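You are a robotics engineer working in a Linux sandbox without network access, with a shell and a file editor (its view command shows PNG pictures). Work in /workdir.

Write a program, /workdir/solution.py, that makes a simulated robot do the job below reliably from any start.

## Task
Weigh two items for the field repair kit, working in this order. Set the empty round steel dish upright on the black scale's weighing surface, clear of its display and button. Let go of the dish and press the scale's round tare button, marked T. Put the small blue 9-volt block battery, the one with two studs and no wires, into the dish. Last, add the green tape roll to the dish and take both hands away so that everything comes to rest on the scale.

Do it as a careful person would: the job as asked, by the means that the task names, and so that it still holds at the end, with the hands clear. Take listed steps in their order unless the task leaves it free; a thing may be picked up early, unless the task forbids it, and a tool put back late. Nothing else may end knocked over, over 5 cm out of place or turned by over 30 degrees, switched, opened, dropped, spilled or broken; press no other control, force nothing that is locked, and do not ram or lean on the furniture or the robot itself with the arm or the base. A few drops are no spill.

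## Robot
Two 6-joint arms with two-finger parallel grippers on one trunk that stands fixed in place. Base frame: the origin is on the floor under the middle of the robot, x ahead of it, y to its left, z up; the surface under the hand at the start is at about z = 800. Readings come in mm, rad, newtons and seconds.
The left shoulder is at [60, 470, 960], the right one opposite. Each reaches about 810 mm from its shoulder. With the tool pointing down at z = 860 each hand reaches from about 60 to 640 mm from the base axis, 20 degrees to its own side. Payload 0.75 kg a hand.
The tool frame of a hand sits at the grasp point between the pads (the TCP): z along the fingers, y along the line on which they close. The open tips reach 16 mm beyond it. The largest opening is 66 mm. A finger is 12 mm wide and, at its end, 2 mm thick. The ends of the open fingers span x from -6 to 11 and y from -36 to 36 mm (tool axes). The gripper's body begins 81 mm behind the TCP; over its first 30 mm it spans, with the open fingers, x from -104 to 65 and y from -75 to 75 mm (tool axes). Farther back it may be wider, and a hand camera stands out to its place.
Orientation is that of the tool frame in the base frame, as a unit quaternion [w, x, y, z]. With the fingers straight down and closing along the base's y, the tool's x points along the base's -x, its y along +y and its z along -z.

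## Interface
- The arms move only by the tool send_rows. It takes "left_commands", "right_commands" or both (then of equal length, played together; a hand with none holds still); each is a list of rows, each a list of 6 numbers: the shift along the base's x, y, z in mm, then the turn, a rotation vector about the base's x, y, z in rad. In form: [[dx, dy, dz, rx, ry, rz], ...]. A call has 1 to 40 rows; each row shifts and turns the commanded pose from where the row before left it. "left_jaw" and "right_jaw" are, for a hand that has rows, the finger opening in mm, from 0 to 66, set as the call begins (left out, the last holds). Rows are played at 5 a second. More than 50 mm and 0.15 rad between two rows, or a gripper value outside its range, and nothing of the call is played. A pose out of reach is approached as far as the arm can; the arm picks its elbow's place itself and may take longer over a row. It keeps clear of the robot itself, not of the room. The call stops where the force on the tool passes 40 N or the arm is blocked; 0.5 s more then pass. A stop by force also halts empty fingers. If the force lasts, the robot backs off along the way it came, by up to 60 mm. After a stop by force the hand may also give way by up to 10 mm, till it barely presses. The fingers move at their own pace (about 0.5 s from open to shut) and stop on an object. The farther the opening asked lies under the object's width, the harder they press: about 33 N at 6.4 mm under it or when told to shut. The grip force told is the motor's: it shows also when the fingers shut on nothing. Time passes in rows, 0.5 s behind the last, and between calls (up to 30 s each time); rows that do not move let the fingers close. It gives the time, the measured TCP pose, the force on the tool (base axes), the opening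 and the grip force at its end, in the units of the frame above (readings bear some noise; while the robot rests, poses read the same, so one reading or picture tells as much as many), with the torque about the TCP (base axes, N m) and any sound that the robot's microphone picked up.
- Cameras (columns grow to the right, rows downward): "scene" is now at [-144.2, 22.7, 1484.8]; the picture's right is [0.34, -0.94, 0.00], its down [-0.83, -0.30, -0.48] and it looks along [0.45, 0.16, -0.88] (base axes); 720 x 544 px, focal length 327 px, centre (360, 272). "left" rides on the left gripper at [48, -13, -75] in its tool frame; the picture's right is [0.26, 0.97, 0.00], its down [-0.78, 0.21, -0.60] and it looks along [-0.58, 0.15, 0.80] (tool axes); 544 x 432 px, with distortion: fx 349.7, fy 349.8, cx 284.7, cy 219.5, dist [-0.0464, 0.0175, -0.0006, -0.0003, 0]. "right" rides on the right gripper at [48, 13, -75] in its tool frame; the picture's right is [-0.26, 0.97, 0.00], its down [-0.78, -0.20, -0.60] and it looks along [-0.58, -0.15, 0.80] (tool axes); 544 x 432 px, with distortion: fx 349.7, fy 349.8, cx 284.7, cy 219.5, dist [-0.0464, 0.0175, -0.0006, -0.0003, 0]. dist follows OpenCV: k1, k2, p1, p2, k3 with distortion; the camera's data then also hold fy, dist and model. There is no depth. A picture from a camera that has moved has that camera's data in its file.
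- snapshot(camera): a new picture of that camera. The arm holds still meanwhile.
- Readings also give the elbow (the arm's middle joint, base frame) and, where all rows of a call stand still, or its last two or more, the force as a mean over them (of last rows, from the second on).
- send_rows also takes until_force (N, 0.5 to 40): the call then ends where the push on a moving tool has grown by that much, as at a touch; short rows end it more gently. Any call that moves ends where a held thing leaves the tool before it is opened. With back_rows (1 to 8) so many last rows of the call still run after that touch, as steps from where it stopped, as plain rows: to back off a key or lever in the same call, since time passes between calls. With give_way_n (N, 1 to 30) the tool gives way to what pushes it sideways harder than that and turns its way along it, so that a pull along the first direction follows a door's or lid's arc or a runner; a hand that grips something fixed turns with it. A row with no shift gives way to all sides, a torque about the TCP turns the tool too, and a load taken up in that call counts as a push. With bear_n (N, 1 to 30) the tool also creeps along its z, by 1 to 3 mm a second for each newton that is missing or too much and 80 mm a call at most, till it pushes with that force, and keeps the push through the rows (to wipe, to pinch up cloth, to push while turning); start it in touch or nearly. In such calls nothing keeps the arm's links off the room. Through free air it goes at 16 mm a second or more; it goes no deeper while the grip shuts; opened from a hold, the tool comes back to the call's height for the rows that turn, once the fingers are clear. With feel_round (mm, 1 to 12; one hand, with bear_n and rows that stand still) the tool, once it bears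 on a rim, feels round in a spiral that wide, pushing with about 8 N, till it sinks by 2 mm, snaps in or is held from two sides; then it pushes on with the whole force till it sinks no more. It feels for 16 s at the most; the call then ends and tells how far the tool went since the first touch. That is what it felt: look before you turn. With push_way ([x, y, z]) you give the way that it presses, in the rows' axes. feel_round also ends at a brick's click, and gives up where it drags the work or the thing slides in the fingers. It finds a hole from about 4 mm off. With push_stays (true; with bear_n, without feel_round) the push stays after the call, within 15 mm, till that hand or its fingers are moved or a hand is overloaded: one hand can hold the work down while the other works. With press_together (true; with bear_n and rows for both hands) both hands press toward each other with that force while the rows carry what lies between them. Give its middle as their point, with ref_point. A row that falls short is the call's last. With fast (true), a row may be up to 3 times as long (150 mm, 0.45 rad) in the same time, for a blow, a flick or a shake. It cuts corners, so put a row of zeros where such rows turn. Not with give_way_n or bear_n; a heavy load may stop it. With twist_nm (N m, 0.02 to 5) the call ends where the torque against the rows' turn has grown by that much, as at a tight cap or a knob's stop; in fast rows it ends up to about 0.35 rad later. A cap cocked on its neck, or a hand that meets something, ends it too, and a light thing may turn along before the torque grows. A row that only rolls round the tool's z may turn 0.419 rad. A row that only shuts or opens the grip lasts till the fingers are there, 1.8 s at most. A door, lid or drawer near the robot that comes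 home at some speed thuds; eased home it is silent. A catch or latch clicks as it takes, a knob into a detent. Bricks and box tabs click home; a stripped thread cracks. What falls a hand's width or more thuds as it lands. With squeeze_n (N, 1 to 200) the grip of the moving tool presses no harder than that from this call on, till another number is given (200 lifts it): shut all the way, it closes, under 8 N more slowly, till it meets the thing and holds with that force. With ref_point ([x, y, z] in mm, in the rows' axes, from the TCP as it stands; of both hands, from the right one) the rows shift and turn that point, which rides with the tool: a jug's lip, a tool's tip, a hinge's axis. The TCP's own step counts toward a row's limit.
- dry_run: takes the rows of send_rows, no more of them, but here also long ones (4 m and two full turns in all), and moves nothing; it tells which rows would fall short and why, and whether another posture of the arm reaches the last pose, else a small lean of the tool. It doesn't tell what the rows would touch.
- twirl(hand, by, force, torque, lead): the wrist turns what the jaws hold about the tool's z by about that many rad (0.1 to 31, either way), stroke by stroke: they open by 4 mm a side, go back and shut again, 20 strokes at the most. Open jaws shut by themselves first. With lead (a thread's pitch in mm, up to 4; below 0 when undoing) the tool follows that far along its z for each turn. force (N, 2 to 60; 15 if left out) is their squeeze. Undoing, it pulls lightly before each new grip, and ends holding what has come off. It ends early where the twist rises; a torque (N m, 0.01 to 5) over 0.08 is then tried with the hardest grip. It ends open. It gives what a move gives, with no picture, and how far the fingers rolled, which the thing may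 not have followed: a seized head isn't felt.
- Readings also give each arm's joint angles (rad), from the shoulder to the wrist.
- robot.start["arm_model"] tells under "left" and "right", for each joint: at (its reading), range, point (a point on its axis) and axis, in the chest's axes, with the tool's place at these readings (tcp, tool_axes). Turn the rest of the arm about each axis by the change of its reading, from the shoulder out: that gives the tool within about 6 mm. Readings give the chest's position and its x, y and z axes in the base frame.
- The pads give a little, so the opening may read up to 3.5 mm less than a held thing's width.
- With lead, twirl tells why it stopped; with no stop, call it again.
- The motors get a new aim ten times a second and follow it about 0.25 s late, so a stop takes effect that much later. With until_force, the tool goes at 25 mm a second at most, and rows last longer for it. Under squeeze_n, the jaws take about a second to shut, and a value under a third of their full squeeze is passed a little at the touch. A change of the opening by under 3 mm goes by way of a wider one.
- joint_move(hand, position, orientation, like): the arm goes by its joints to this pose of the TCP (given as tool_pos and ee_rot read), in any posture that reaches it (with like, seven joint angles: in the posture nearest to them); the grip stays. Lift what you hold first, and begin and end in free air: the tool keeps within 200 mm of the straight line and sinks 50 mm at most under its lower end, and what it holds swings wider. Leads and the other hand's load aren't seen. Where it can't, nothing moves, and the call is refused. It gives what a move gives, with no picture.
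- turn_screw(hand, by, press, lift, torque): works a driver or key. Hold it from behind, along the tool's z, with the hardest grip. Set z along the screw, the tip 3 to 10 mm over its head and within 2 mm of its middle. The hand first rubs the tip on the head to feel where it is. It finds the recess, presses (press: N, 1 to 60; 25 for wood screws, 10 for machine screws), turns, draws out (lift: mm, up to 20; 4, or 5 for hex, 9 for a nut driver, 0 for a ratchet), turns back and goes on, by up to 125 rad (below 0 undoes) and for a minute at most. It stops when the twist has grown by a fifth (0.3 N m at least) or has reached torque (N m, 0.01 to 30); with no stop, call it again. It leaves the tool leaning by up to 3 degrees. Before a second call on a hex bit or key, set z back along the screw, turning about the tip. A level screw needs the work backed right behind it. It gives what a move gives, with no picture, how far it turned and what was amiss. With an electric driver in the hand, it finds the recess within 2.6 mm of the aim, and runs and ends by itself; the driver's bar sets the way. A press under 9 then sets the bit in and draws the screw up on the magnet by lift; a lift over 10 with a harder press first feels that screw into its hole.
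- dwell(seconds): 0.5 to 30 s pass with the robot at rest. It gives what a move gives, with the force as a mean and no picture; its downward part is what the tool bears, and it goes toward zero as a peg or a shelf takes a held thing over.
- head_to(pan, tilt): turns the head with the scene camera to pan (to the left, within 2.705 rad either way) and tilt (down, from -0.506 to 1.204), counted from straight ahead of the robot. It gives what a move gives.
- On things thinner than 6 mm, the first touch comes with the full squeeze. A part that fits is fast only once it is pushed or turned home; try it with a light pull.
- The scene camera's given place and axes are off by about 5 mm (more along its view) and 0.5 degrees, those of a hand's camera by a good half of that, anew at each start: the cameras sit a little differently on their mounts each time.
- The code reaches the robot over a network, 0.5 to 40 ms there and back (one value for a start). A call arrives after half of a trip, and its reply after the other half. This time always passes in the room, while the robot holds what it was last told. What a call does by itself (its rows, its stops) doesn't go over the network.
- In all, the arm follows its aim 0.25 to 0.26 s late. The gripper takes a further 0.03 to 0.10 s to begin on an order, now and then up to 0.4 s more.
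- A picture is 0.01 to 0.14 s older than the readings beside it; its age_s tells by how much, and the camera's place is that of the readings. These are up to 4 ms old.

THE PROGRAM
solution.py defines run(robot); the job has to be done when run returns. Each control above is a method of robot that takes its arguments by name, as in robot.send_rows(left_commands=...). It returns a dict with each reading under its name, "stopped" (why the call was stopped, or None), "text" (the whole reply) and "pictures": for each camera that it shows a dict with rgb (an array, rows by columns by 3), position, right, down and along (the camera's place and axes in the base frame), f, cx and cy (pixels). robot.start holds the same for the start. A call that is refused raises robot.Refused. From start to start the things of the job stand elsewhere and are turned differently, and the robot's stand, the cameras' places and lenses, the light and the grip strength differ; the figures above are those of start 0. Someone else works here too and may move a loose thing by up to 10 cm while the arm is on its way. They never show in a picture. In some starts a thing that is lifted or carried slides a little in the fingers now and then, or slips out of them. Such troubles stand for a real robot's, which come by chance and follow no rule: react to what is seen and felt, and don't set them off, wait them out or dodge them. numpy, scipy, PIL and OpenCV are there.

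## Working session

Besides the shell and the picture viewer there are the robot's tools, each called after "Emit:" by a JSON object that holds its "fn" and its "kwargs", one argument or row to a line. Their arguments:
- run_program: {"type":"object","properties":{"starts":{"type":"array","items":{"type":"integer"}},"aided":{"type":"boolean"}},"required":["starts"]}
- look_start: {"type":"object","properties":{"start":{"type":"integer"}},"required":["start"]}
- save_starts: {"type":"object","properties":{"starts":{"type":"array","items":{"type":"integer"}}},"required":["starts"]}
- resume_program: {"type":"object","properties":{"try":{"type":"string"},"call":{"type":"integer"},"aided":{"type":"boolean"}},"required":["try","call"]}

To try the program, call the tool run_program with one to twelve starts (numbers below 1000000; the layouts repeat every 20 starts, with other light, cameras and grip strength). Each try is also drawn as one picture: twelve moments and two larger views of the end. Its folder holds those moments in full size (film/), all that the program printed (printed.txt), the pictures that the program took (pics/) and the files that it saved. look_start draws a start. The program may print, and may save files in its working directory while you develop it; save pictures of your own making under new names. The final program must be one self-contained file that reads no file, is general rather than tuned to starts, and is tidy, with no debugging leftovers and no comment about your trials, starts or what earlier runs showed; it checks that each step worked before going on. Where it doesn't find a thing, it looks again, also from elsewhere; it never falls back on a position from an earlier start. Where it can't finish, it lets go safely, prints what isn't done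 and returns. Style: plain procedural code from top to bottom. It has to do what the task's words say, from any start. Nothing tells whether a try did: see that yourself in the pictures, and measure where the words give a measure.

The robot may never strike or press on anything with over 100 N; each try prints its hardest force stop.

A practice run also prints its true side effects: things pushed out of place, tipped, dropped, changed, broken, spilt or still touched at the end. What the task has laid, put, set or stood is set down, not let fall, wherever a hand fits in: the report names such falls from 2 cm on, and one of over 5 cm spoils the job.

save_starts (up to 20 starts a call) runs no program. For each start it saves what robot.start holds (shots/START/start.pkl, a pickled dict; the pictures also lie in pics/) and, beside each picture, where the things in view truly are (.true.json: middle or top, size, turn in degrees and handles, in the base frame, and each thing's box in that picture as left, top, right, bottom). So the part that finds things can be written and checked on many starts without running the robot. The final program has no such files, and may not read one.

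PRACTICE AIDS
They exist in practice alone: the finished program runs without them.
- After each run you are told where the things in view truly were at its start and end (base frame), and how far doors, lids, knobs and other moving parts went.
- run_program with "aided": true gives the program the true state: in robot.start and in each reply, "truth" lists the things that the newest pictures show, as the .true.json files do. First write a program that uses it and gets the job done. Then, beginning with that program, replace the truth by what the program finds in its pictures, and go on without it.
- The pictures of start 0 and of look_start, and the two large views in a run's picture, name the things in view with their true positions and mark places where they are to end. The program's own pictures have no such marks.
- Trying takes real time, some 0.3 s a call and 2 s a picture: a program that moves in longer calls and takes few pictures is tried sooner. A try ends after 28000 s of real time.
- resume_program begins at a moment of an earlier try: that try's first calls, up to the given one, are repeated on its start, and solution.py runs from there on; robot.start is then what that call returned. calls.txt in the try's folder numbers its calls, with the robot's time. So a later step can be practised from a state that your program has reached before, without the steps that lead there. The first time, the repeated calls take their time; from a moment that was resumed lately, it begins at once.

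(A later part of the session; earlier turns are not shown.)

Emit:
{"fn": "run_program", "kwargs": {
  "starts": [411,401,521,5,13,2,16,19],
  "aided": true
}}

```text
start 411: the program ran to its end; ended at 291 s after 197 calls; force stops 0; side effects: none; picture: runs/039_start411/film.png
truly, at the start (base frame, mm): parts dish middle [334.0, 128.0, 821.0], turned -78.0 degrees; parts scale pan top [398.0, -100.0, 818.0], turned -90.0 degrees; parts scale tare button middle [294.0, -155.0, 819.0], slid to -0.0 (shut 0.0, open 2.0); block battery middle [361.0, 296.0, 824.0], turned 140.0 degrees; insulating tape middle [465.0, 388.0, 809.0], turned 101.0 degrees; parts scale middle [380.0, -100.0, 809.0], turned -90.0 degrees; red battery plug middle [658.0, -9.0, 846.0], turned 162.0 degrees; black pack lead middle [674.0, 47.0, 851.0]; red pack lead middle [675.0, 47.0, 852.0]; purple battery pack middle [669.0, 54.0, 843.0], turned -88.0 degrees; LED strip offcut middle [644.0, 88.0, 804.0]; axle carrier middle [676.0, 57.0, 823.0], turned -89.0 degrees; sleeved voltage regulator middle [695.0, 55.0, 840.0], turned -90.0 degrees; clear balance plug middle [666.0, 126.0, 848.0], turned -151.0 degrees
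truly, at the end (base frame, mm): parts dish middle [395.0, -102.0, 839.0], turned -173.0 degrees; parts scale pan top [398.0, -100.0, 818.0], turned -90.0 degrees; parts scale tare button middle [294.0, -155.0, 819.0], slid to -0.0 (shut 0.0, open 2.0); block battery middle [371.0, -76.0, 856.0], turned 119.0 degrees; insulating tape middle [408.0, -122.0, 841.0], turned 41.0 degrees; bare spare frame middle [585.0, -554.0, 801.0], turned -70.0 degrees; bare spare frame middle [584.0, -680.0, 801.0], turned -20.0 degrees; flux brush middle [580.0, 650.0, 805.0], turned -10.0 degrees; purple pasted board middle [565.0, 765.0, 806.0], turned -98.0 degrees
truly, parts that move: parts scale tare button slides from 0 (shut) to 2 (open) mm: -0 at the start, -0 to 2 on the way, -0 at the end
Trying again, as the left arm is held up.
END calls 197 cpu 57

start 401: the program ran to its end; ended at 362 s after 236 calls; force stops 0; side effects: none; picture: runs/039_start401/film.png
truly, at the start (base frame, mm): parts dish middle [311.0, 55.0, 821.0], turned -143.0 degrees; parts scale pan top [398.0, -150.0, 818.0], turned -90.0 degrees; parts scale tare button middle [294.0, -205.0, 819.0], slid to -0.0 (shut 0.0, open 2.0); block battery middle [348.0, 205.0, 824.0], turned -93.0 degrees; insulating tape middle [377.0, 345.0, 809.0], turned 44.0 degrees; parts scale middle [380.0, -150.0, 809.0], turned -90.0 degrees; red battery plug middle [658.0, -59.0, 846.0], turned 162.0 degrees; black pack lead middle [674.0, -3.0, 851.0]; red pack lead middle [675.0, -3.0, 852.0]; purple battery pack middle [669.0, 4.0, 843.0], turned -88.0 degrees; black sleeved pack cable middle [654.0, 37.0, 834.0]; LED strip offcut middle [644.0, 38.0, 804.0]; axle carrier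 middle [676.0, 7.0, 823.0], turned -89.0 degrees; red balance lead middle [671.0, 50.0, 845.0]; clear balance plug middle [666.0, 76.0, 848.0], turned -151.0 degrees; sleeved voltage regulator middle [695.0, 5.0, 840.0], turned -90.0 degrees
truly, at the end (base frame, mm): parts dish middle [399.0, -145.0, 839.0], turned -147.0 degrees; parts scale pan top [398.0, -150.0, 818.0], turned -90.0 degrees; parts scale tare button middle [294.0, -205.0, 819.0], slid to -0.0 (shut 0.0, open 2.0); block battery middle [433.0, -128.0, 856.0], turned -151.0 degrees; insulating tape middle [377.0, -145.0, 841.0], turned 1.0 degrees; bare spare frame middle [585.0, -604.0, 801.0], turned -70.0 degrees; flux brush middle [580.0, 600.0, 805.0], turned -10.0 degrees; purple pasted board middle [565.0, 715.0, 806.0], turned -98.0 degrees; bare spare frame middle [584.0, -730.0, 801.0], turned -20.0 degrees; yellow spare pack middle [670.0, -465.0, 808.0], turned 0.0 degrees; blue heat-proof board middle [575.0, 780.0, 802.0], turned -90.0 degrees
truly, parts that move: parts scale tare button slides from 0 (shut) to 2 (open) mm: -0 at the start, -0 to 2 on the way, -0 at the end
END calls 236 cpu 68

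start 521: the program ran to its end; ended at 354 s after 232 calls; force stops 0; side effects: none; picture: runs/039_start521/film.png
truly, at the start (base frame, mm): parts dish middle [311.0, 55.0, 821.0], turned -143.0 degrees; parts scale pan top [398.0, -150.0, 818.0], turned -90.0 degrees; parts scale tare button middle [294.0, -205.0, 819.0], slid to -0.0 (shut 0.0, open 2.0); block battery middle [348.0, 205.0, 824.0], turned -93.0 degrees; insulating tape middle [377.0, 345.0, 809.0], turned 44.0 degrees; parts scale middle [380.0, -150.0, 809.0], turned -90.0 degrees; red battery plug middle [658.0, -59.0, 846.0], turned 162.0 degrees; black pack lead middle [674.0, -2.0, 851.0]; red pack lead middle [675.0, -2.0, 852.0]; purple battery pack middle [669.0, 5.0, 843.0], turned -88.0 degrees; black sleeved pack cable middle [654.0, 38.0, 834.0]; LED strip offcut middle [644.0, 38.0, 804.0]; axle carrier middle [676.0, 7.0, 823.0], turned -89.0 degrees; red balance lead middle [671.0, 50.0, 845.0]; clear balance plug middle [666.0, 76.0, 848.0], turned -151.0 degrees; sleeved voltage regulator middle [695.0, 5.0, 840.0], turned -90.0 degrees
truly, at the end (base frame, mm): parts dish middle [397.0, -150.0, 839.0], turned -145.0 degrees; parts scale pan top [398.0, -150.0, 818.0], turned -90.0 degrees; parts scale tare button middle [294.0, -205.0, 819.0], slid to -0.0 (shut 0.0, open 2.0); block battery middle [430.0, -131.0, 856.0], turned -150.0 degrees; insulating tape middle [375.0, -152.0, 841.0], turned 15.0 degrees; bare spare frame middle [585.0, -604.0, 801.0], turned -70.0 degrees; flux brush middle [579.0, 600.0, 805.0], turned -10.0 degrees; purple pasted board middle [565.0, 715.0, 806.0], turned -98.0 degrees; bare spare frame middle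 [584.0, -730.0, 801.0], turned -20.0 degrees; yellow spare pack middle [670.0, -465.0, 808.0], turned 0.0 degrees; blue heat-proof board middle [575.0, 780.0, 802.0], turned -90.0 degrees
truly, parts that move: parts scale tare button slides from 0 (shut) to 2 (open) mm: -0 at the start, -0 to 2 on the way, -0 at the end
END calls 232 cpu 70

start 5: the program ran to its end; ended at 388 s after 260 calls; force stops 0; side effects: none; picture: runs/039_start5/film.png
truly, at the start (base frame, mm): parts dish middle [351.0, 44.0, 821.0], turned -15.0 degrees; parts scale pan top [398.0, -150.0, 818.0], turned -90.0 degrees; parts scale tare button middle [294.0, -205.0, 819.0], slid to -0.0 (shut 0.0, open 2.0); block battery middle [354.0, 343.0, 824.0], turned 56.0 degrees; insulating tape middle [435.0, 253.0, 809.0], turned -72.0 degrees; parts scale middle [380.0, -150.0, 809.0], turned -90.0 degrees; red battery plug middle [658.0, -59.0, 846.0], turned 162.0 degrees; black pack lead middle [674.0, -2.0, 851.0]; red pack lead middle [675.0, -2.0, 852.0]; purple battery pack middle [669.0, 5.0, 843.0], turned -88.0 degrees; black sleeved pack cable middle [654.0, 38.0, 834.0]; LED strip offcut middle [644.0, 38.0, 804.0]; axle carrier middle [676.0, 7.0, 823.0], turned -89.0 degrees; red balance lead middle [671.0, 50.0, 845.0]; sleeved voltage regulator middle [695.0, 5.0, 840.0], turned -90.0 degrees; clear balance plug middle [666.0, 76.0, 848.0], turned -151.0 degrees
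truly, at the end (base frame, mm): parts dish middle [397.0, -148.0, 839.0], turned -68.0 degrees; parts scale pan top [398.0, -150.0, 818.0], turned -90.0 degrees; parts scale tare button middle [294.0, -205.0, 819.0], slid to -0.0 (shut 0.0, open 2.0); block battery middle [375.0, -180.0, 856.0], turned 61.0 degrees; insulating tape middle [402.0, -128.0, 841.0], turned -119.0 degrees; bare spare frame middle [585.0, -604.0, 801.0], turned -70.0 degrees; flux brush middle [579.0, 600.0, 805.0], turned -10.0 degrees; purple pasted board middle [565.0, 715.0, 806.0], turned -98.0 degrees; bare spare frame middle [584.0, -730.0, 801.0], turned -20.0 degrees; blue heat-proof board middle [575.0, 780.0, 802.0], turned -90.0 degrees; yellow spare pack middle [670.0, -465.0, 808.0], turned 0.0 degrees; green power board middle [575.0, 820.0, 809.0], turned -84.0 degrees
truly, parts that move: parts scale tare button slides from 0 (shut) to 2 (open) mm: -0 at the start, -0 to 2 on the way, -0 at the end
Trying again, as the tape is not where it was.
END calls 260 cpu 80

start 13: the program ran to its end; ended at 350 s after 231 calls; force stops 0; side effects: none; picture: runs/039_start13/film.png
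truly, at the start (base frame, mm): parts dish middle [302.0, -7.0, 821.0], turned -158.0 degrees; parts scale pan top [398.0, -200.0, 818.0], turned -90.0 degrees; parts scale tare button middle [294.0, -255.0, 819.0], slid to -0.0 (shut 0.0, open 2.0); block battery middle [251.0, 293.0, 824.0], turned 142.0 degrees; insulating tape middle [459.0, 85.0, 809.0], turned -69.0 degrees; parts scale middle [380.0, -200.0, 809.0], turned -90.0 degrees; clear balance plug middle [666.0, 26.0, 848.0], turned -151.0 degrees; black sleeved pack cable middle [654.0, -12.0, 834.0]; red balance lead middle [671.0, 0.0, 845.0]; LED strip offcut middle [644.0, -12.0, 804.0]; purple battery pack middle [669.0, -45.0, 843.0], turned -88.0 degrees; black pack lead middle [674.0, -52.0, 851.0]; red pack lead middle [675.0, -52.0, 852.0]; axle carrier middle [676.0, -43.0, 823.0], turned -89.0 degrees; red battery plug middle [658.0, -109.0, 846.0], turned 162.0 degrees; sleeved voltage regulator middle [695.0, -45.0, 840.0], turned -90.0 degrees
truly, at the end (base frame, mm): parts dish middle [397.0, -199.0, 839.0], turned 166.0 degrees; parts scale pan top [398.0, -200.0, 818.0], turned -90.0 degrees; parts scale tare button middle [294.0, -255.0, 819.0], slid to -0.0 (shut 0.0, open 2.0); block battery middle [365.0, -222.0, 856.0], turned 31.0 degrees; insulating tape middle [421.0, -189.0, 841.0], turned -131.0 degrees; bare spare frame middle [585.0, -654.0, 801.0], turned -70.0 degrees; purple pasted board middle [565.0, 665.0, 806.0], turned -98.0 degrees; flux brush middle [579.0, 550.0, 805.0], turned -10.0 degrees; blue heat-proof board middle [575.0, 730.0, 802.0], turned -90.0 degrees; sponge middle [300.0, 900.0, 816.0]; green power board middle [575.0, 770.0, 809.0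], turned -84.0 degrees; bare spare frame middle [584.0, -780.0, 801.0], turned -20.0 degrees; parts scale middle [380.0, -200.0, 809.0], turned -90.0 degrees; yellow spare pack middle [670.0, -515.0, 808.0], turned 0.0 degrees; blue spare pack middle [670.0, -445.0, 808.0], turned 0.0 degrees; flux remover spray middle [400.0, 970.0, 912.0], turned -70.0 degrees
truly, parts that move: parts scale tare button slides from 0 (shut) to 2 (open) mm: -0 at the start, -0 to 2 on the way, -0 at the end
END calls 231 cpu 77

start 2: the program ran to its end; ended at 351 s after 234 calls; force stops 0; side effects: none; picture: runs/039_start2/film.png
truly, at the start (base frame, mm): parts dish middle [480.0, 94.0, 821.0], turned -67.0 degrees; parts scale pan top [448.0, -150.0, 818.0], turned -90.0 degrees; parts scale tare button middle [344.0, -205.0, 819.0], slid to -0.0 (shut 0.0, open 2.0); block battery middle [385.0, 300.0, 824.0], turned 96.0 degrees; insulating tape middle [528.0, 245.0, 809.0], turned -100.0 degrees; parts scale middle [430.0, -150.0, 809.0], turned -90.0 degrees; M3 screw middle [615.0, 486.0, 803.0], turned -160.0 degrees; clear balance plug middle [716.0, 76.0, 848.0], turned -151.0 degrees; M3 screw middle [649.0, 509.0, 803.0], turned -50.0 degrees; black sleeved pack cable middle [704.0, 38.0, 834.0]; red balance lead middle [721.0, 50.0, 845.0]; black shrink sleeve middle [695.0, 480.0, 802.0], turned 10.0 degrees; LED strip offcut middle [694.0, 38.0, 804.0]
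truly, at the end (base frame, mm): parts dish middle [449.0, -147.0, 839.0], turned -145.0 degrees; parts scale pan top [448.0, -150.0, 818.0], turned -90.0 degrees; parts scale tare button middle [344.0, -205.0, 819.0], slid to -0.0 (shut 0.0, open 2.0); block battery middle [479.0, -125.0, 856.0], turned 120.0 degrees; insulating tape middle [429.0, -132.0, 841.0], turned -148.0 degrees; bare spare frame middle [635.0, -604.0, 801.0], turned -70.0 degrees; flux brush middle [629.0, 600.0, 805.0], turned -10.0 degrees; purple pasted board middle [615.0, 715.0, 806.0], turned -98.0 degrees; bare spare frame middle [634.0, -730.0, 801.0], turned -20.0 degrees
truly, parts that move: parts scale tare button slides from 0 (shut) to 2 (open) mm: -0 at the start, -0 to 2 on the way, -0 at the end
END calls 234 cpu 69

start 16: the program ran to its end; ended at 386 s after 254 calls; force stops 1, the hardest at 40 N; side effects: none; picture: runs/039_start16/film.png
truly, at the start (base frame, mm): parts dish middle [374.0, 171.0, 821.0], turned 60.0 degrees; parts scale pan top [448.0, -50.0, 818.0], turned -90.0 degrees; parts scale tare button middle [344.0, -105.0, 819.0], slid to -0.0 (shut 0.0, open 2.0); block battery middle [313.0, 392.0, 824.0], turned 42.0 degrees; insulating tape middle [537.0, 262.0, 809.0], turned 14.0 degrees; parts scale middle [430.0, -50.0, 809.0], turned -90.0 degrees
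truly, at the end (base frame, mm): parts dish middle [449.0, -46.0, 839.0], turned -9.0 degrees; parts scale pan top [448.0, -50.0, 818.0], turned -90.0 degrees; parts scale tare button middle [344.0, -105.0, 819.0], slid to -0.0 (shut 0.0, open 2.0); block battery middle [428.0, -8.0, 856.0], turned -59.0 degrees; insulating tape middle [461.0, -65.0, 841.0], turned -27.0 degrees; bare spare frame middle [635.0, -504.0, 801.0], turned -70.0 degrees; bare spare frame middle [634.0, -630.0, 801.0], turned -20.0 degrees; flux brush middle [630.0, 700.0, 805.0], turned -10.0 degrees
truly, parts that move: parts scale tare button slides from 0 (shut) to 2 (open) mm: -0 at the start, -0 to 2 on the way, -0 at the end
Trying again, as stopped in row 1 (right hand): the force on the tool passed its limit at 40 N (the readings are from after the stop); the commanded pose is now the measured one.
END calls 254 cpu 75

start 19: the program ran to its end; ended at 308 s after 202 calls; force stops 0; side effects: none; picture: runs/039_start19/film.png
truly, at the start (base frame, mm): parts dish middle [494.0, 98.0, 821.0], turned -100.0 degrees; parts scale pan top [448.0, -100.0, 818.0], turned -90.0 degrees; parts scale tare button middle [344.0, -155.0, 819.0], slid to -0.0 (shut 0.0, open 2.0); block battery middle [361.0, 158.0, 824.0], turned 60.0 degrees; insulating tape middle [425.0, 251.0, 809.0], turned 131.0 degrees; parts scale middle [430.0, -100.0, 809.0], turned -90.0 degrees; clear balance plug middle [716.0, 126.0, 848.0], turned -151.0 degrees; black sleeved pack cable middle [704.0, 88.0, 834.0]
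truly, at the end (base frame, mm): parts dish middle [450.0, -101.0, 839.0], turned -160.0 degrees; parts scale pan top [448.0, -100.0, 818.0], turned -90.0 degrees; block battery middle [477.0, -80.0, 856.0], turned 31.0 degrees; insulating tape middle [426.0, -96.0, 841.0], turned 99.0 degrees; bare spare frame middle [635.0, -554.0, 801.0], turned -70.0 degrees; flux brush middle [629.0, 650.0, 805.0], turned -10.0 degrees; bare spare frame middle [634.0, -680.0, 801.0], turned -20.0 degrees; purple pasted board middle [615.0, 765.0, 806.0], turned -98.0 degrees
truly, parts that move: parts scale tare button slides from 0 (shut) to 2 (open) mm: -0 at the start, -0 to 2 on the way, -0 at the end
END calls 202 cpu 63
```

```bash
cd /workdir && ls runs | tail -15 && grep -n -B10 "^PRINT Trying" runs/039_start411/debug.txt | cut -c1-260; echo ------; grep -n -B10 "^PRINT Trying" runs/039_start16/debug.txt | cut -c1-260
```

```text
037_start521
038_start401
038_start411
038_start5
038_start521
038_start542
038_start6
039_start13
039_start16
039_start19
039_start2
039_start401
039_start411
039_start5
039_start521
149-  #96 t143.0 l n6 d[  0.5  -0.3 -46.1] got[  2.8  -4.1 -40.1] p[372.2, -72.5, 881.3] F[3.3, -5.6, 6.3] w16.4 g32.9   
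150-  #97 t143.7 l n1 d[-2.3  3.8 -6. ] got[ -2.9   4.6 -10. ] p[369.3, -67.9, 871.3] F[7.2, -12.8, 6.2] w16.4 g32.7   
151-  #98 t144.4 l n1 d[ 0.6 -0.8  4. ] got[ 0.2 -0.1  0. ] p[369.5, -68.0, 871.3] F[-1.7, 1.2, 1.2] w16.4 g33.9   
152-  #99 t145.2 l n1 d[ 0.4 -0.7  4. ] got[ 0.  -0.1 -0.1] p[369.5, -68.1, 871.2] F[6.6, -10.8, 2.5] w16.4 g33.0   
153-  #100 t145.9 l n1 d[ 0.4 -0.6  4.1] got[ 0.1 -0.1  0. ] p[369.6, -68.2, 871.2] F[9.6, -16.0, 0.7] w16.4 g32.6   
154-  #101 t148.0 l n8 d[0. 0. 0.] got[ 1.8 -2.5 -0.4] p[371.4, -70.7, 870.8] F[10.5, -16.6, 7.8] w16.4 g32.8 {'bear_n': 3, 'push_way': [0, 0, -1]}  
155-  #102 t150.1 l n8 d[0. 0. 0.] got[ 0.2 -0.2  0. ] p[371.6, -70.9, 870.8] F[9.0, -14.6, 8.2] w16.4 g33.0 {'bear_n': 3, 'push_way': [0, 0, -1]}  
156-LET_GO left
157-  #103 t152.3 l n4 d[0. 0. 0.] got[-0.1  0.2  0.3] p[371.5, -70.7, 871.1] F[-5.6, 8.6, -1.5] w31.2 g0.1 {'left_jaw': 31.2}  
158-  #104 t153.2 l n2 d[ 0.   0.  40.5] got[-4.2  6.7  7.8] p[367.3, -64.0, 878.9] F[-2.8, 4.0, -10.2] w31.2 g0.0   
159:PRINT Trying again, as the left arm is held up.
------
305-  #190 t286.8 r n1 d[ 0.1 -3.  -5. ] got[-0.8 -2.9 -6.9] p[354.5, 113.4, 830.6] F[-8.8, -17.4, 2.2] w35.9 g0.1   
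306-  #191 t287.6 r n1 d[ 0.9 -0.1 -4.1] got[-0.4 -0.9 -4.3] p[354.1, 112.5, 826.3] F[-7.8, -14.1, 4.7] w35.9 g0.0   
307-  #192 t289.1 r n4 d[0. 0. 0.] got[1.5 1.7 0. ] p[355.6, 114.2, 826.3] F[3.4, 7.5, 6.4] w13.9 g33.0 {'right_jaw': 0.0}  
308-  #193 t290.4 r n4 d[ 0.  0. 25.] got[-3.6 -6.5  1.7] p[352.0, 107.7, 828.0] F[-5.8, -9.4, -5.5] w13.9 g33.1   
309-  #194 t291.8 r n4 d[ 3.6  6.5 23.3] got[ 4.5  7.2 19. ] p[356.5, 114.9, 847.0] F[-5.5, -8.5, -6.2] w13.9 g33.5   
310-PUT right .
311-CARRY right .
312-  #195 t293.6 r n6 d[ 0.   0.  84.9] got[ 2.6  3.8 74.9] p[359.1, 118.7, 921.9] F[-0.5, -0.9, -7.6] w13.9 g32.8   
313-  #196 t294.6 r n1 d[-2.6 -3.8 10. ] got[-1.  -2.2 14.9] p[358.1, 116.5, 936.8] F[14.4, 29.0, 1.4] w13.9 g33.9   
314-  #197 t295.2 r n1 d[-1.6 -1.6 -4.9] got[-0.7 -0.4  1. ] p[357.4, 116.1, 937.8] F[-10.1, -19.7, -6.0] w13.9 g32.9  stopped in row 1 (right hand): the force on the tool passed its limit at 40 N (the readings are from after the stop); the commanded pose is n
315:PRINT Trying again, as stopped in row 1 (right hand): the force on the tool passed its limit at 40 N (the readings are from after the stop); the commanded pose is now the measured one.
```

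```bash
cd /workdir && wc -l dev/p*.py && cat dev/p4_motion.py dev/p5_plan.py
```

```text
  158 dev/p1_shapes.py
  213 dev/p2_vision.py
  109 dev/p3_scene.py
  157 dev/p4_motion.py
  159 dev/p5_plan.py
  165 dev/p6_look.py
  224 dev/p7_job.py
   30 dev/probe_base.py
 1215 total
# ---------------------------------------------------------------- moving the arms

def side_of(hand):
    return np.sign(SHOULDER[hand][1])


def wrist_offset(hand, pose):
    return pose[0] - WRIST * pose[1][..., 2] - SHOULDER[hand]


def attitude(hand, pose):
    """How a tool pose leans from straight down, and how far it is rolled from the arm's heading."""
    along = pose[1][..., 2]
    lean = unit(np.cross(along, UP)) * np.arccos(np.clip(-along[..., 2:], -1, 1))
    yaw = azimuth((turn(-lean) @ pose[1] @ DOWN)[..., 0])
    return lean, wrap(yaw - azimuth(wrist_offset(hand, pose)))


def tool_at(hand, place):
    """The pose with the fingers straight down and the wrist not rolled."""
    return place, yawed(azimuth(place - SHOULDER[hand])) @ DOWN


def nearest_hand(place):
    return min(HANDS, key=lambda hand: apart(place, SHOULDER[hand]))


def read_pose(job, hand):
    w, x, y, z = job.reading[hand + "_ee_rot"]
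    return np.array(job.reading[hand + "_tool_pos"], float), Rotation.from_quat([x, y, z, w]).as_matrix()


def arm_plane(hand, pose):
    return yawed(azimuth(wrist_offset(hand, pose)))


def corrected(job, hand, pose, way=1):
    """The true pose for a pose of the motors; with way -1, the other way round."""
    arm = job.arms[hand]
    return pose[0] + way * arm.shift, turn(way * arm_plane(hand, pose) @ arm.twist) @ pose[1]


def tool_pose(job, hand):
    return corrected(job, hand, read_pose(job, hand))


def jaw_width(job, hand):
    return job.reading[hand + "_gripper_width"]


def send(job, hand, rows, **options):
    """Play rows on one hand. Anything that stops them, but an awaited touch, is trouble."""
    arm = job.arms[hand]
    for first in range(0, len(rows), 40):
        try:
            job.reading = job.robot.send_rows(**{hand + "_commands": rows[first:first + 40]}, **options)
        except job.robot.Refused as refusal:
            raise Trouble(f"a move was refused: {refusal}")
        if arm.held:
            job.things[arm.held] = moved(job.things[arm.held], chain(tool_pose(job, hand), inverse(arm.hold)))
        if job.reading["stopped"] and "until_force" not in options:
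            raise Trouble(job.reading["stopped"])


def set_jaw(job, hand, opening):
    if abs(jaw_width(job, hand) - opening) > 1:
        send(job, hand, STILL * 4, **{hand + "_jaw": float(opening)})


def within_reach(job, hand, pose, pivot=None):
    """The pose, leaned about the pivot (or the TCP) no more than it takes for the arm to reach it."""
    for _ in range(15):
        offset = wrist_offset(hand, corrected(job, hand, pose, -1))
        excess = np.clip(np.linalg.norm(offset, axis=-1, keepdims=True) - REACH - 8, 0, 40)
        lean = turn(excess / 500 * unit(np.cross(offset, UP)))
        pose = pose[0] if pivot is None else pivot + lean @ (pose[0] - pivot), lean @ pose[1]
    return pose


def route(job, hand, goal, count):
    """Tool poses along a straight line to a goal, with the wrist rolling the way that it can."""
    ends = []
    for pose in (tool_pose(job, hand), goal):
        lean, roll = attitude(hand, pose)
        yaw = azimuth(wrist_offset(hand, pose)) + roll
        ends.append(np.r_[pose[0], yawed(-yaw) @ lean, yaw])
    steps = np.linspace(*ends, count + 1)
    return within_reach(job, hand, (steps[:, :3], yawed(steps[:, 6]) @ turn(steps[:, 3:6]) @ DOWN))


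def rows_to(job, hand, goal, pace):
    """The rows from the tool's pose to a goal, each of `pace` mm at most."""
    def rows(count):
        places, axes = corrected(job, hand, route(job, hand, goal, count), -1)
        return np.c_[np.diff(places, axis=0), turn_of(axes[1:] @ np.swapaxes(axes[:-1], 1, 2))]

    shift, sweep = 40 * np.linalg.norm(rows(40).reshape(40, 2, 3), axis=2).max(0)
    return rows(int(max(shift / pace, sweep / min(pace / 150, 0.13))) + 1).tolist()


def miss(job, hand, goal):
    tool = tool_pose(job, hand)
    return max(np.linalg.norm(goal[0] - tool[0]), 60 * np.linalg.norm(turn_of(goal[1] @ tool[1].T)))


def move(job, hand, goal, slack=6.0, pace=None, touch=np.inf):
    """Go straight to a pose, then make up for the joints' friction till within `slack` of it.

    A push from below of more than `touch` newtons ends the move where it is."""
    goal, pace = within_reach(job, hand, goal), pace or (16 if job.arms[hand].held else 36)
    for _ in range(5):
        before = miss(job, hand, goal)
        if before < slack:
            return
        send(job, hand, rows_to(job, hand, goal, pace))
        push = job.reading[hand + "_force"][2]
        if push > touch:
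            return
        if push > 18 or miss(job, hand, goal) > max(0.8 * before, 30):
            raise Trouble(f"the {hand} arm is held up")


def at_height(pose, height):
    return raised(pose, height - pose[0][2])


def rise(job, hand, height, slack=8.0):
    tool = tool_pose(job, hand)
    if tool[0][2] < height:
        move(job, hand, at_height(tool, height), slack)


def touch_down(job, hand):
    """Lower a hand gently till it, or what it holds, rests on something."""
    for count in range(12):
        height = tool_pose(job, hand)[0][2]
        send(job, hand, STILL * 8, bear_n=3, push_way=[0, 0, -1])
        if count and tool_pose(job, hand)[0][2] > height - 2:
            return


def park(job, hand, spot=PARKING[0]):
    """Take an empty hand up and out to its own side, clear of the work and of the head's view."""
    rise(job, hand, TRAVEL)
    move(job, hand, tool_at(hand, spot * [1, side_of(hand), 1]), slack=30)
    set_jaw(job, hand, OPEN)


def travel(job, hand, goal):
    """Take an empty hand to a pose by way of a height that is clear of all things."""
    park(job, HANDS[hand == "left"])
    rise(job, hand, TRAVEL)
    if goal[0][2] < TRAVEL:
        move(job, hand, at_height(goal, TRAVEL), slack=15)
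    move(job, hand, goal, slack=10)


# ---------------------------------------------------------------- planning

def gaps(thing, points):
    """How far points are from a thing; for the dish, from its wall."""
    x, y, z = np.moveaxis(apply(inverse(thing.pose), points), -1, 0)
    half = thing.half
    if thing.kind == "dish":
        sideways = np.abs(np.hypot(x, y) - np.interp(z, DISH_WALL[1], DISH_WALL[0])) - 2
    elif thing.kind == "tape":
        sideways = np.hypot(x, y) - half[0]
    else:
        sideways = np.maximum(np.abs(x) - half[0], np.abs(y) - half[1])
    return np.maximum(sideways, np.abs(z) - half[2])


def room(points, obstacles):
    """The least gap between a set of points (or each of several sets) and the obstacles."""
    return np.min([gaps(thing, points).min(-1) for thing in obstacles] + [np.full(points.shape[:-2], 99.0)], 0)


def swept(poses, points):
    """A body's points at each of these poses."""
    return points @ np.swapaxes(poses[1], 1, 2) + poses[0][:, None]


def crowding(poses, points, obstacles, wanted):
    """A cost for each of these poses of a body, by how far its room falls short of what is wanted."""
    gap = room(swept(poses, points), obstacles)
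    return np.where(gap < 1, np.inf, (np.maximum(wanted - gap, 0) / 5) ** 2)


def gripper(hand, opening):
    """Points on the fingers, their rail, the camera and the gripper's body, in the tool frame."""
    def plate(xs, ys, z):
        return np.array(list(product(np.linspace(*xs), np.linspace(*ys), [z])))

    camera = -13 * side_of(hand)
    return np.vstack([finger(side, opening, np.arange(0, 71, 7)).reshape(-1, 3) for side in (-1, 1)]
                     + [plate((-25, 25, 3), (-75, 75, 9), -70), plate((-104, 65, 9), (-75, 75, 8), -81),
                        plate((36, 62, 3), (camera - 14, camera + 14, 3), -64)])


def strain(job, hand, tools):
    """A cost for each of these tool poses, by how far the arm stretches and the wrist rolls above it."""
    offset = wrist_offset(hand, corrected(job, hand, raised(tools, 40), -1))
    reach, roll = np.linalg.norm(offset, axis=1), attitude(hand, tools)[1]
    possible = (reach < REACH) & (apart(offset, 0) > 150) & (np.abs(roll) < 2.6) & (tools[1][:, 2, 2] < -0.65)
    return np.where(possible, (np.maximum(reach - 520, 0) / 40) ** 2 + 0.3 * roll ** 2, np.inf)


def grips(thing):
    """The ways to hold a thing: the tool's pose in its frame, and the openings before, in and after the hold."""
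    half = thing.half
    if thing.kind == "dish":
        pinches = [(DISH_PINCH, turn([DISH_FLARE, 0, 0]), (40, 3, 40))]
    elif thing.kind == "tape":
        width = half[0] - TAPE_HOLE
        pinches = [([0, width / 2 - half[0], 3.5 - half[2]], np.eye(3), (36, width, 28))]
    else:
        tips = [0, 0, max(half[2] - 26, 3.5 - half[2])]
        pinches = [(tips, yawed(yaw), (min(width + play, OPEN), width, width + 14))
                   for yaw, width in ((0, 2 * half[1]), (np.pi / 2, 2 * half[0])) for play in (32, 16)]
    ways, tilts = [], np.radians(range(-30, 31, 6))
    for (tips, axes, (before, width, after)), side, tilt in product(pinches, (0, np.pi), tilts):
        axes = axes @ yawed(side) @ turn([0, tilt, 0]) @ DOWN
        place = tips - axes @ [2.7, 0, TIP] + 4.8 * abs(tilt) * UP
        cost = (tilt / 0.25) ** 2 + width / 30 + max(22 + width - before, 0) / 2
        ways.append(SimpleNamespace(pose=(place, axes), before=before, width=width, after=after, cost=cost))
    return sorted(ways, key=lambda way: way.cost)


def spots_at(places, axes=np.eye(3), count=24):
    """Poses for a thing at these places, turned about its own z in equal steps, each with a cost."""
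    turns = axes @ yawed(np.arange(count) * 2 * np.pi / count)
    return SimpleNamespace(poses=(np.repeat(places, count, 0), np.tile(turns, (len(places), 1, 1))),
                           costs=np.zeros(len(places) * count))


def others(job, kind):
    return [thing for name, thing in job.things.items() if name != kind]


def pan_middle(job):
    return apply(job.things["scale"].pose, PAN)


def on_pan(job, tolerance):
    return apart(job.things["dish"].pose[0], pan_middle(job)) < tolerance


def in_dish(job, kind):
    return (kind in SEATS and {kind, "dish"} <= set(job.things)
            and apart(job.things[kind].pose[0], job.things["dish"].pose[0]) < DISH_FOOT)


def final_spots(job, kind):
    """Where a thing may end: the dish amid the pan, the others round the middle of the dish's floor."""
    thing, dish = job.things[kind], job.things["dish"]
    if kind == "dish":
        return spots_at([pan_middle(job) + thing.half[2] * UP])
    height = DISH_FLOOR - dish.half[2] + thing.half[2]
    spots = spots_at(dish.pose[0] + np.vstack([circle(radius, height)[::6] for radius in SEATS[kind]]))
    inside = [other for other in others(job, kind) if in_dish(job, other.kind)]
    outline = np.vstack(faces(thing))[::2]
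    spots.costs += crowding(spots.poses, outline, inside, 16) + crowding(spots.poses, outline, [dish], 9)
    return spots


def relay_spots(job, kind):
    """The free places beside the scale that both hands reach most easily."""
    feet = grid(300, 20, [BENCH - job.things["scale"].pose[0][2]])
    feet = apply(job.things["scale"].pose, feet[np.abs(feet[:, 0]) < 101])
    stretch = np.max([apart(feet, shoulder) for shoulder in SHOULDER.values()], axis=0)
    thing = job.things[kind]
    patch = np.vstack([circle(share * (thing.half[0] + 25), 0) for share in (0.1, 0.4, 0.7, 1)])
    free = (foot for foot in feet[np.argsort(stretch)]
            if room(foot + patch + 15 * UP, others(job, kind)) > 12 and is_bare(job.scene, foot + patch))
    return spots_at(np.reshape(list(islice(free, 2)), (-1, 3)) + thing.half[2] * UP)


def cheapest(job, hand, kind, hold, opening, spots, limit=np.inf):
    """The cost and the pose of the spot that suits the hand best, with a thing in this hold."""
    tools = chain(spots.poses, hold)
    costs = spots.costs + strain(job, hand, tools) if len(spots.costs) else spots.costs
    fair = costs < limit
    if not fair.any():
        return np.inf, None
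    foot = spots.poses[0][0, 2] - job.things[kind].half[2]
    obstacles = [thing for thing in others(job, kind) if top_of(thing) > foot + 8]
    costs[fair] += crowding((tools[0][fair], tools[1][fair]), gripper(hand, opening), obstacles, 16)
    best = np.where(fair, costs, np.inf).argmin()
    return costs[best], (spots.poses[0][best], spots.poses[1][best])


def plan(job, hands, kind, find_spots):
    """The hand, the grip and the tool's pose that suit best to take a thing to one of its spots."""
    thing, spots, best = job.things[kind], find_spots(job, kind), SimpleNamespace(cost=np.inf)
    sources = spots_at([thing.pose[0]], thing.pose[1], 2 if kind == "battery" else 24)
    for grip, hand in product(grips(thing), hands):
        limit = best.cost - grip.cost
        taking, source = cheapest(job, hand, kind, grip.pose, grip.before, sources, limit)
        if taking < limit:
            leaving, spot = cheapest(job, hand, kind, grip.pose, grip.after, spots, limit - taking)
            if taking + leaving < limit:
                best = SimpleNamespace(cost=grip.cost + taking + leaving, hand=hand, grip=grip, spot=spot,
                                       tool=chain(source, grip.pose), find_spots=find_spots)
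    return best


def choose_way(job, kind):
    """The plan to take a thing to its place, or first to where the other hand gets at it, if that is easier."""
    direct, relay = plan(job, HANDS, kind, final_spots), plan(job, HANDS, kind, relay_spots)
    if relay.cost < direct.cost:
        later = SimpleNamespace(arms=job.arms, things={**job.things, kind: moved(job.things[kind], relay.spot)})
        if relay.cost + plan(later, HANDS, kind, final_spots).cost + 2.5 < direct.cost:
            return relay
    return direct
```

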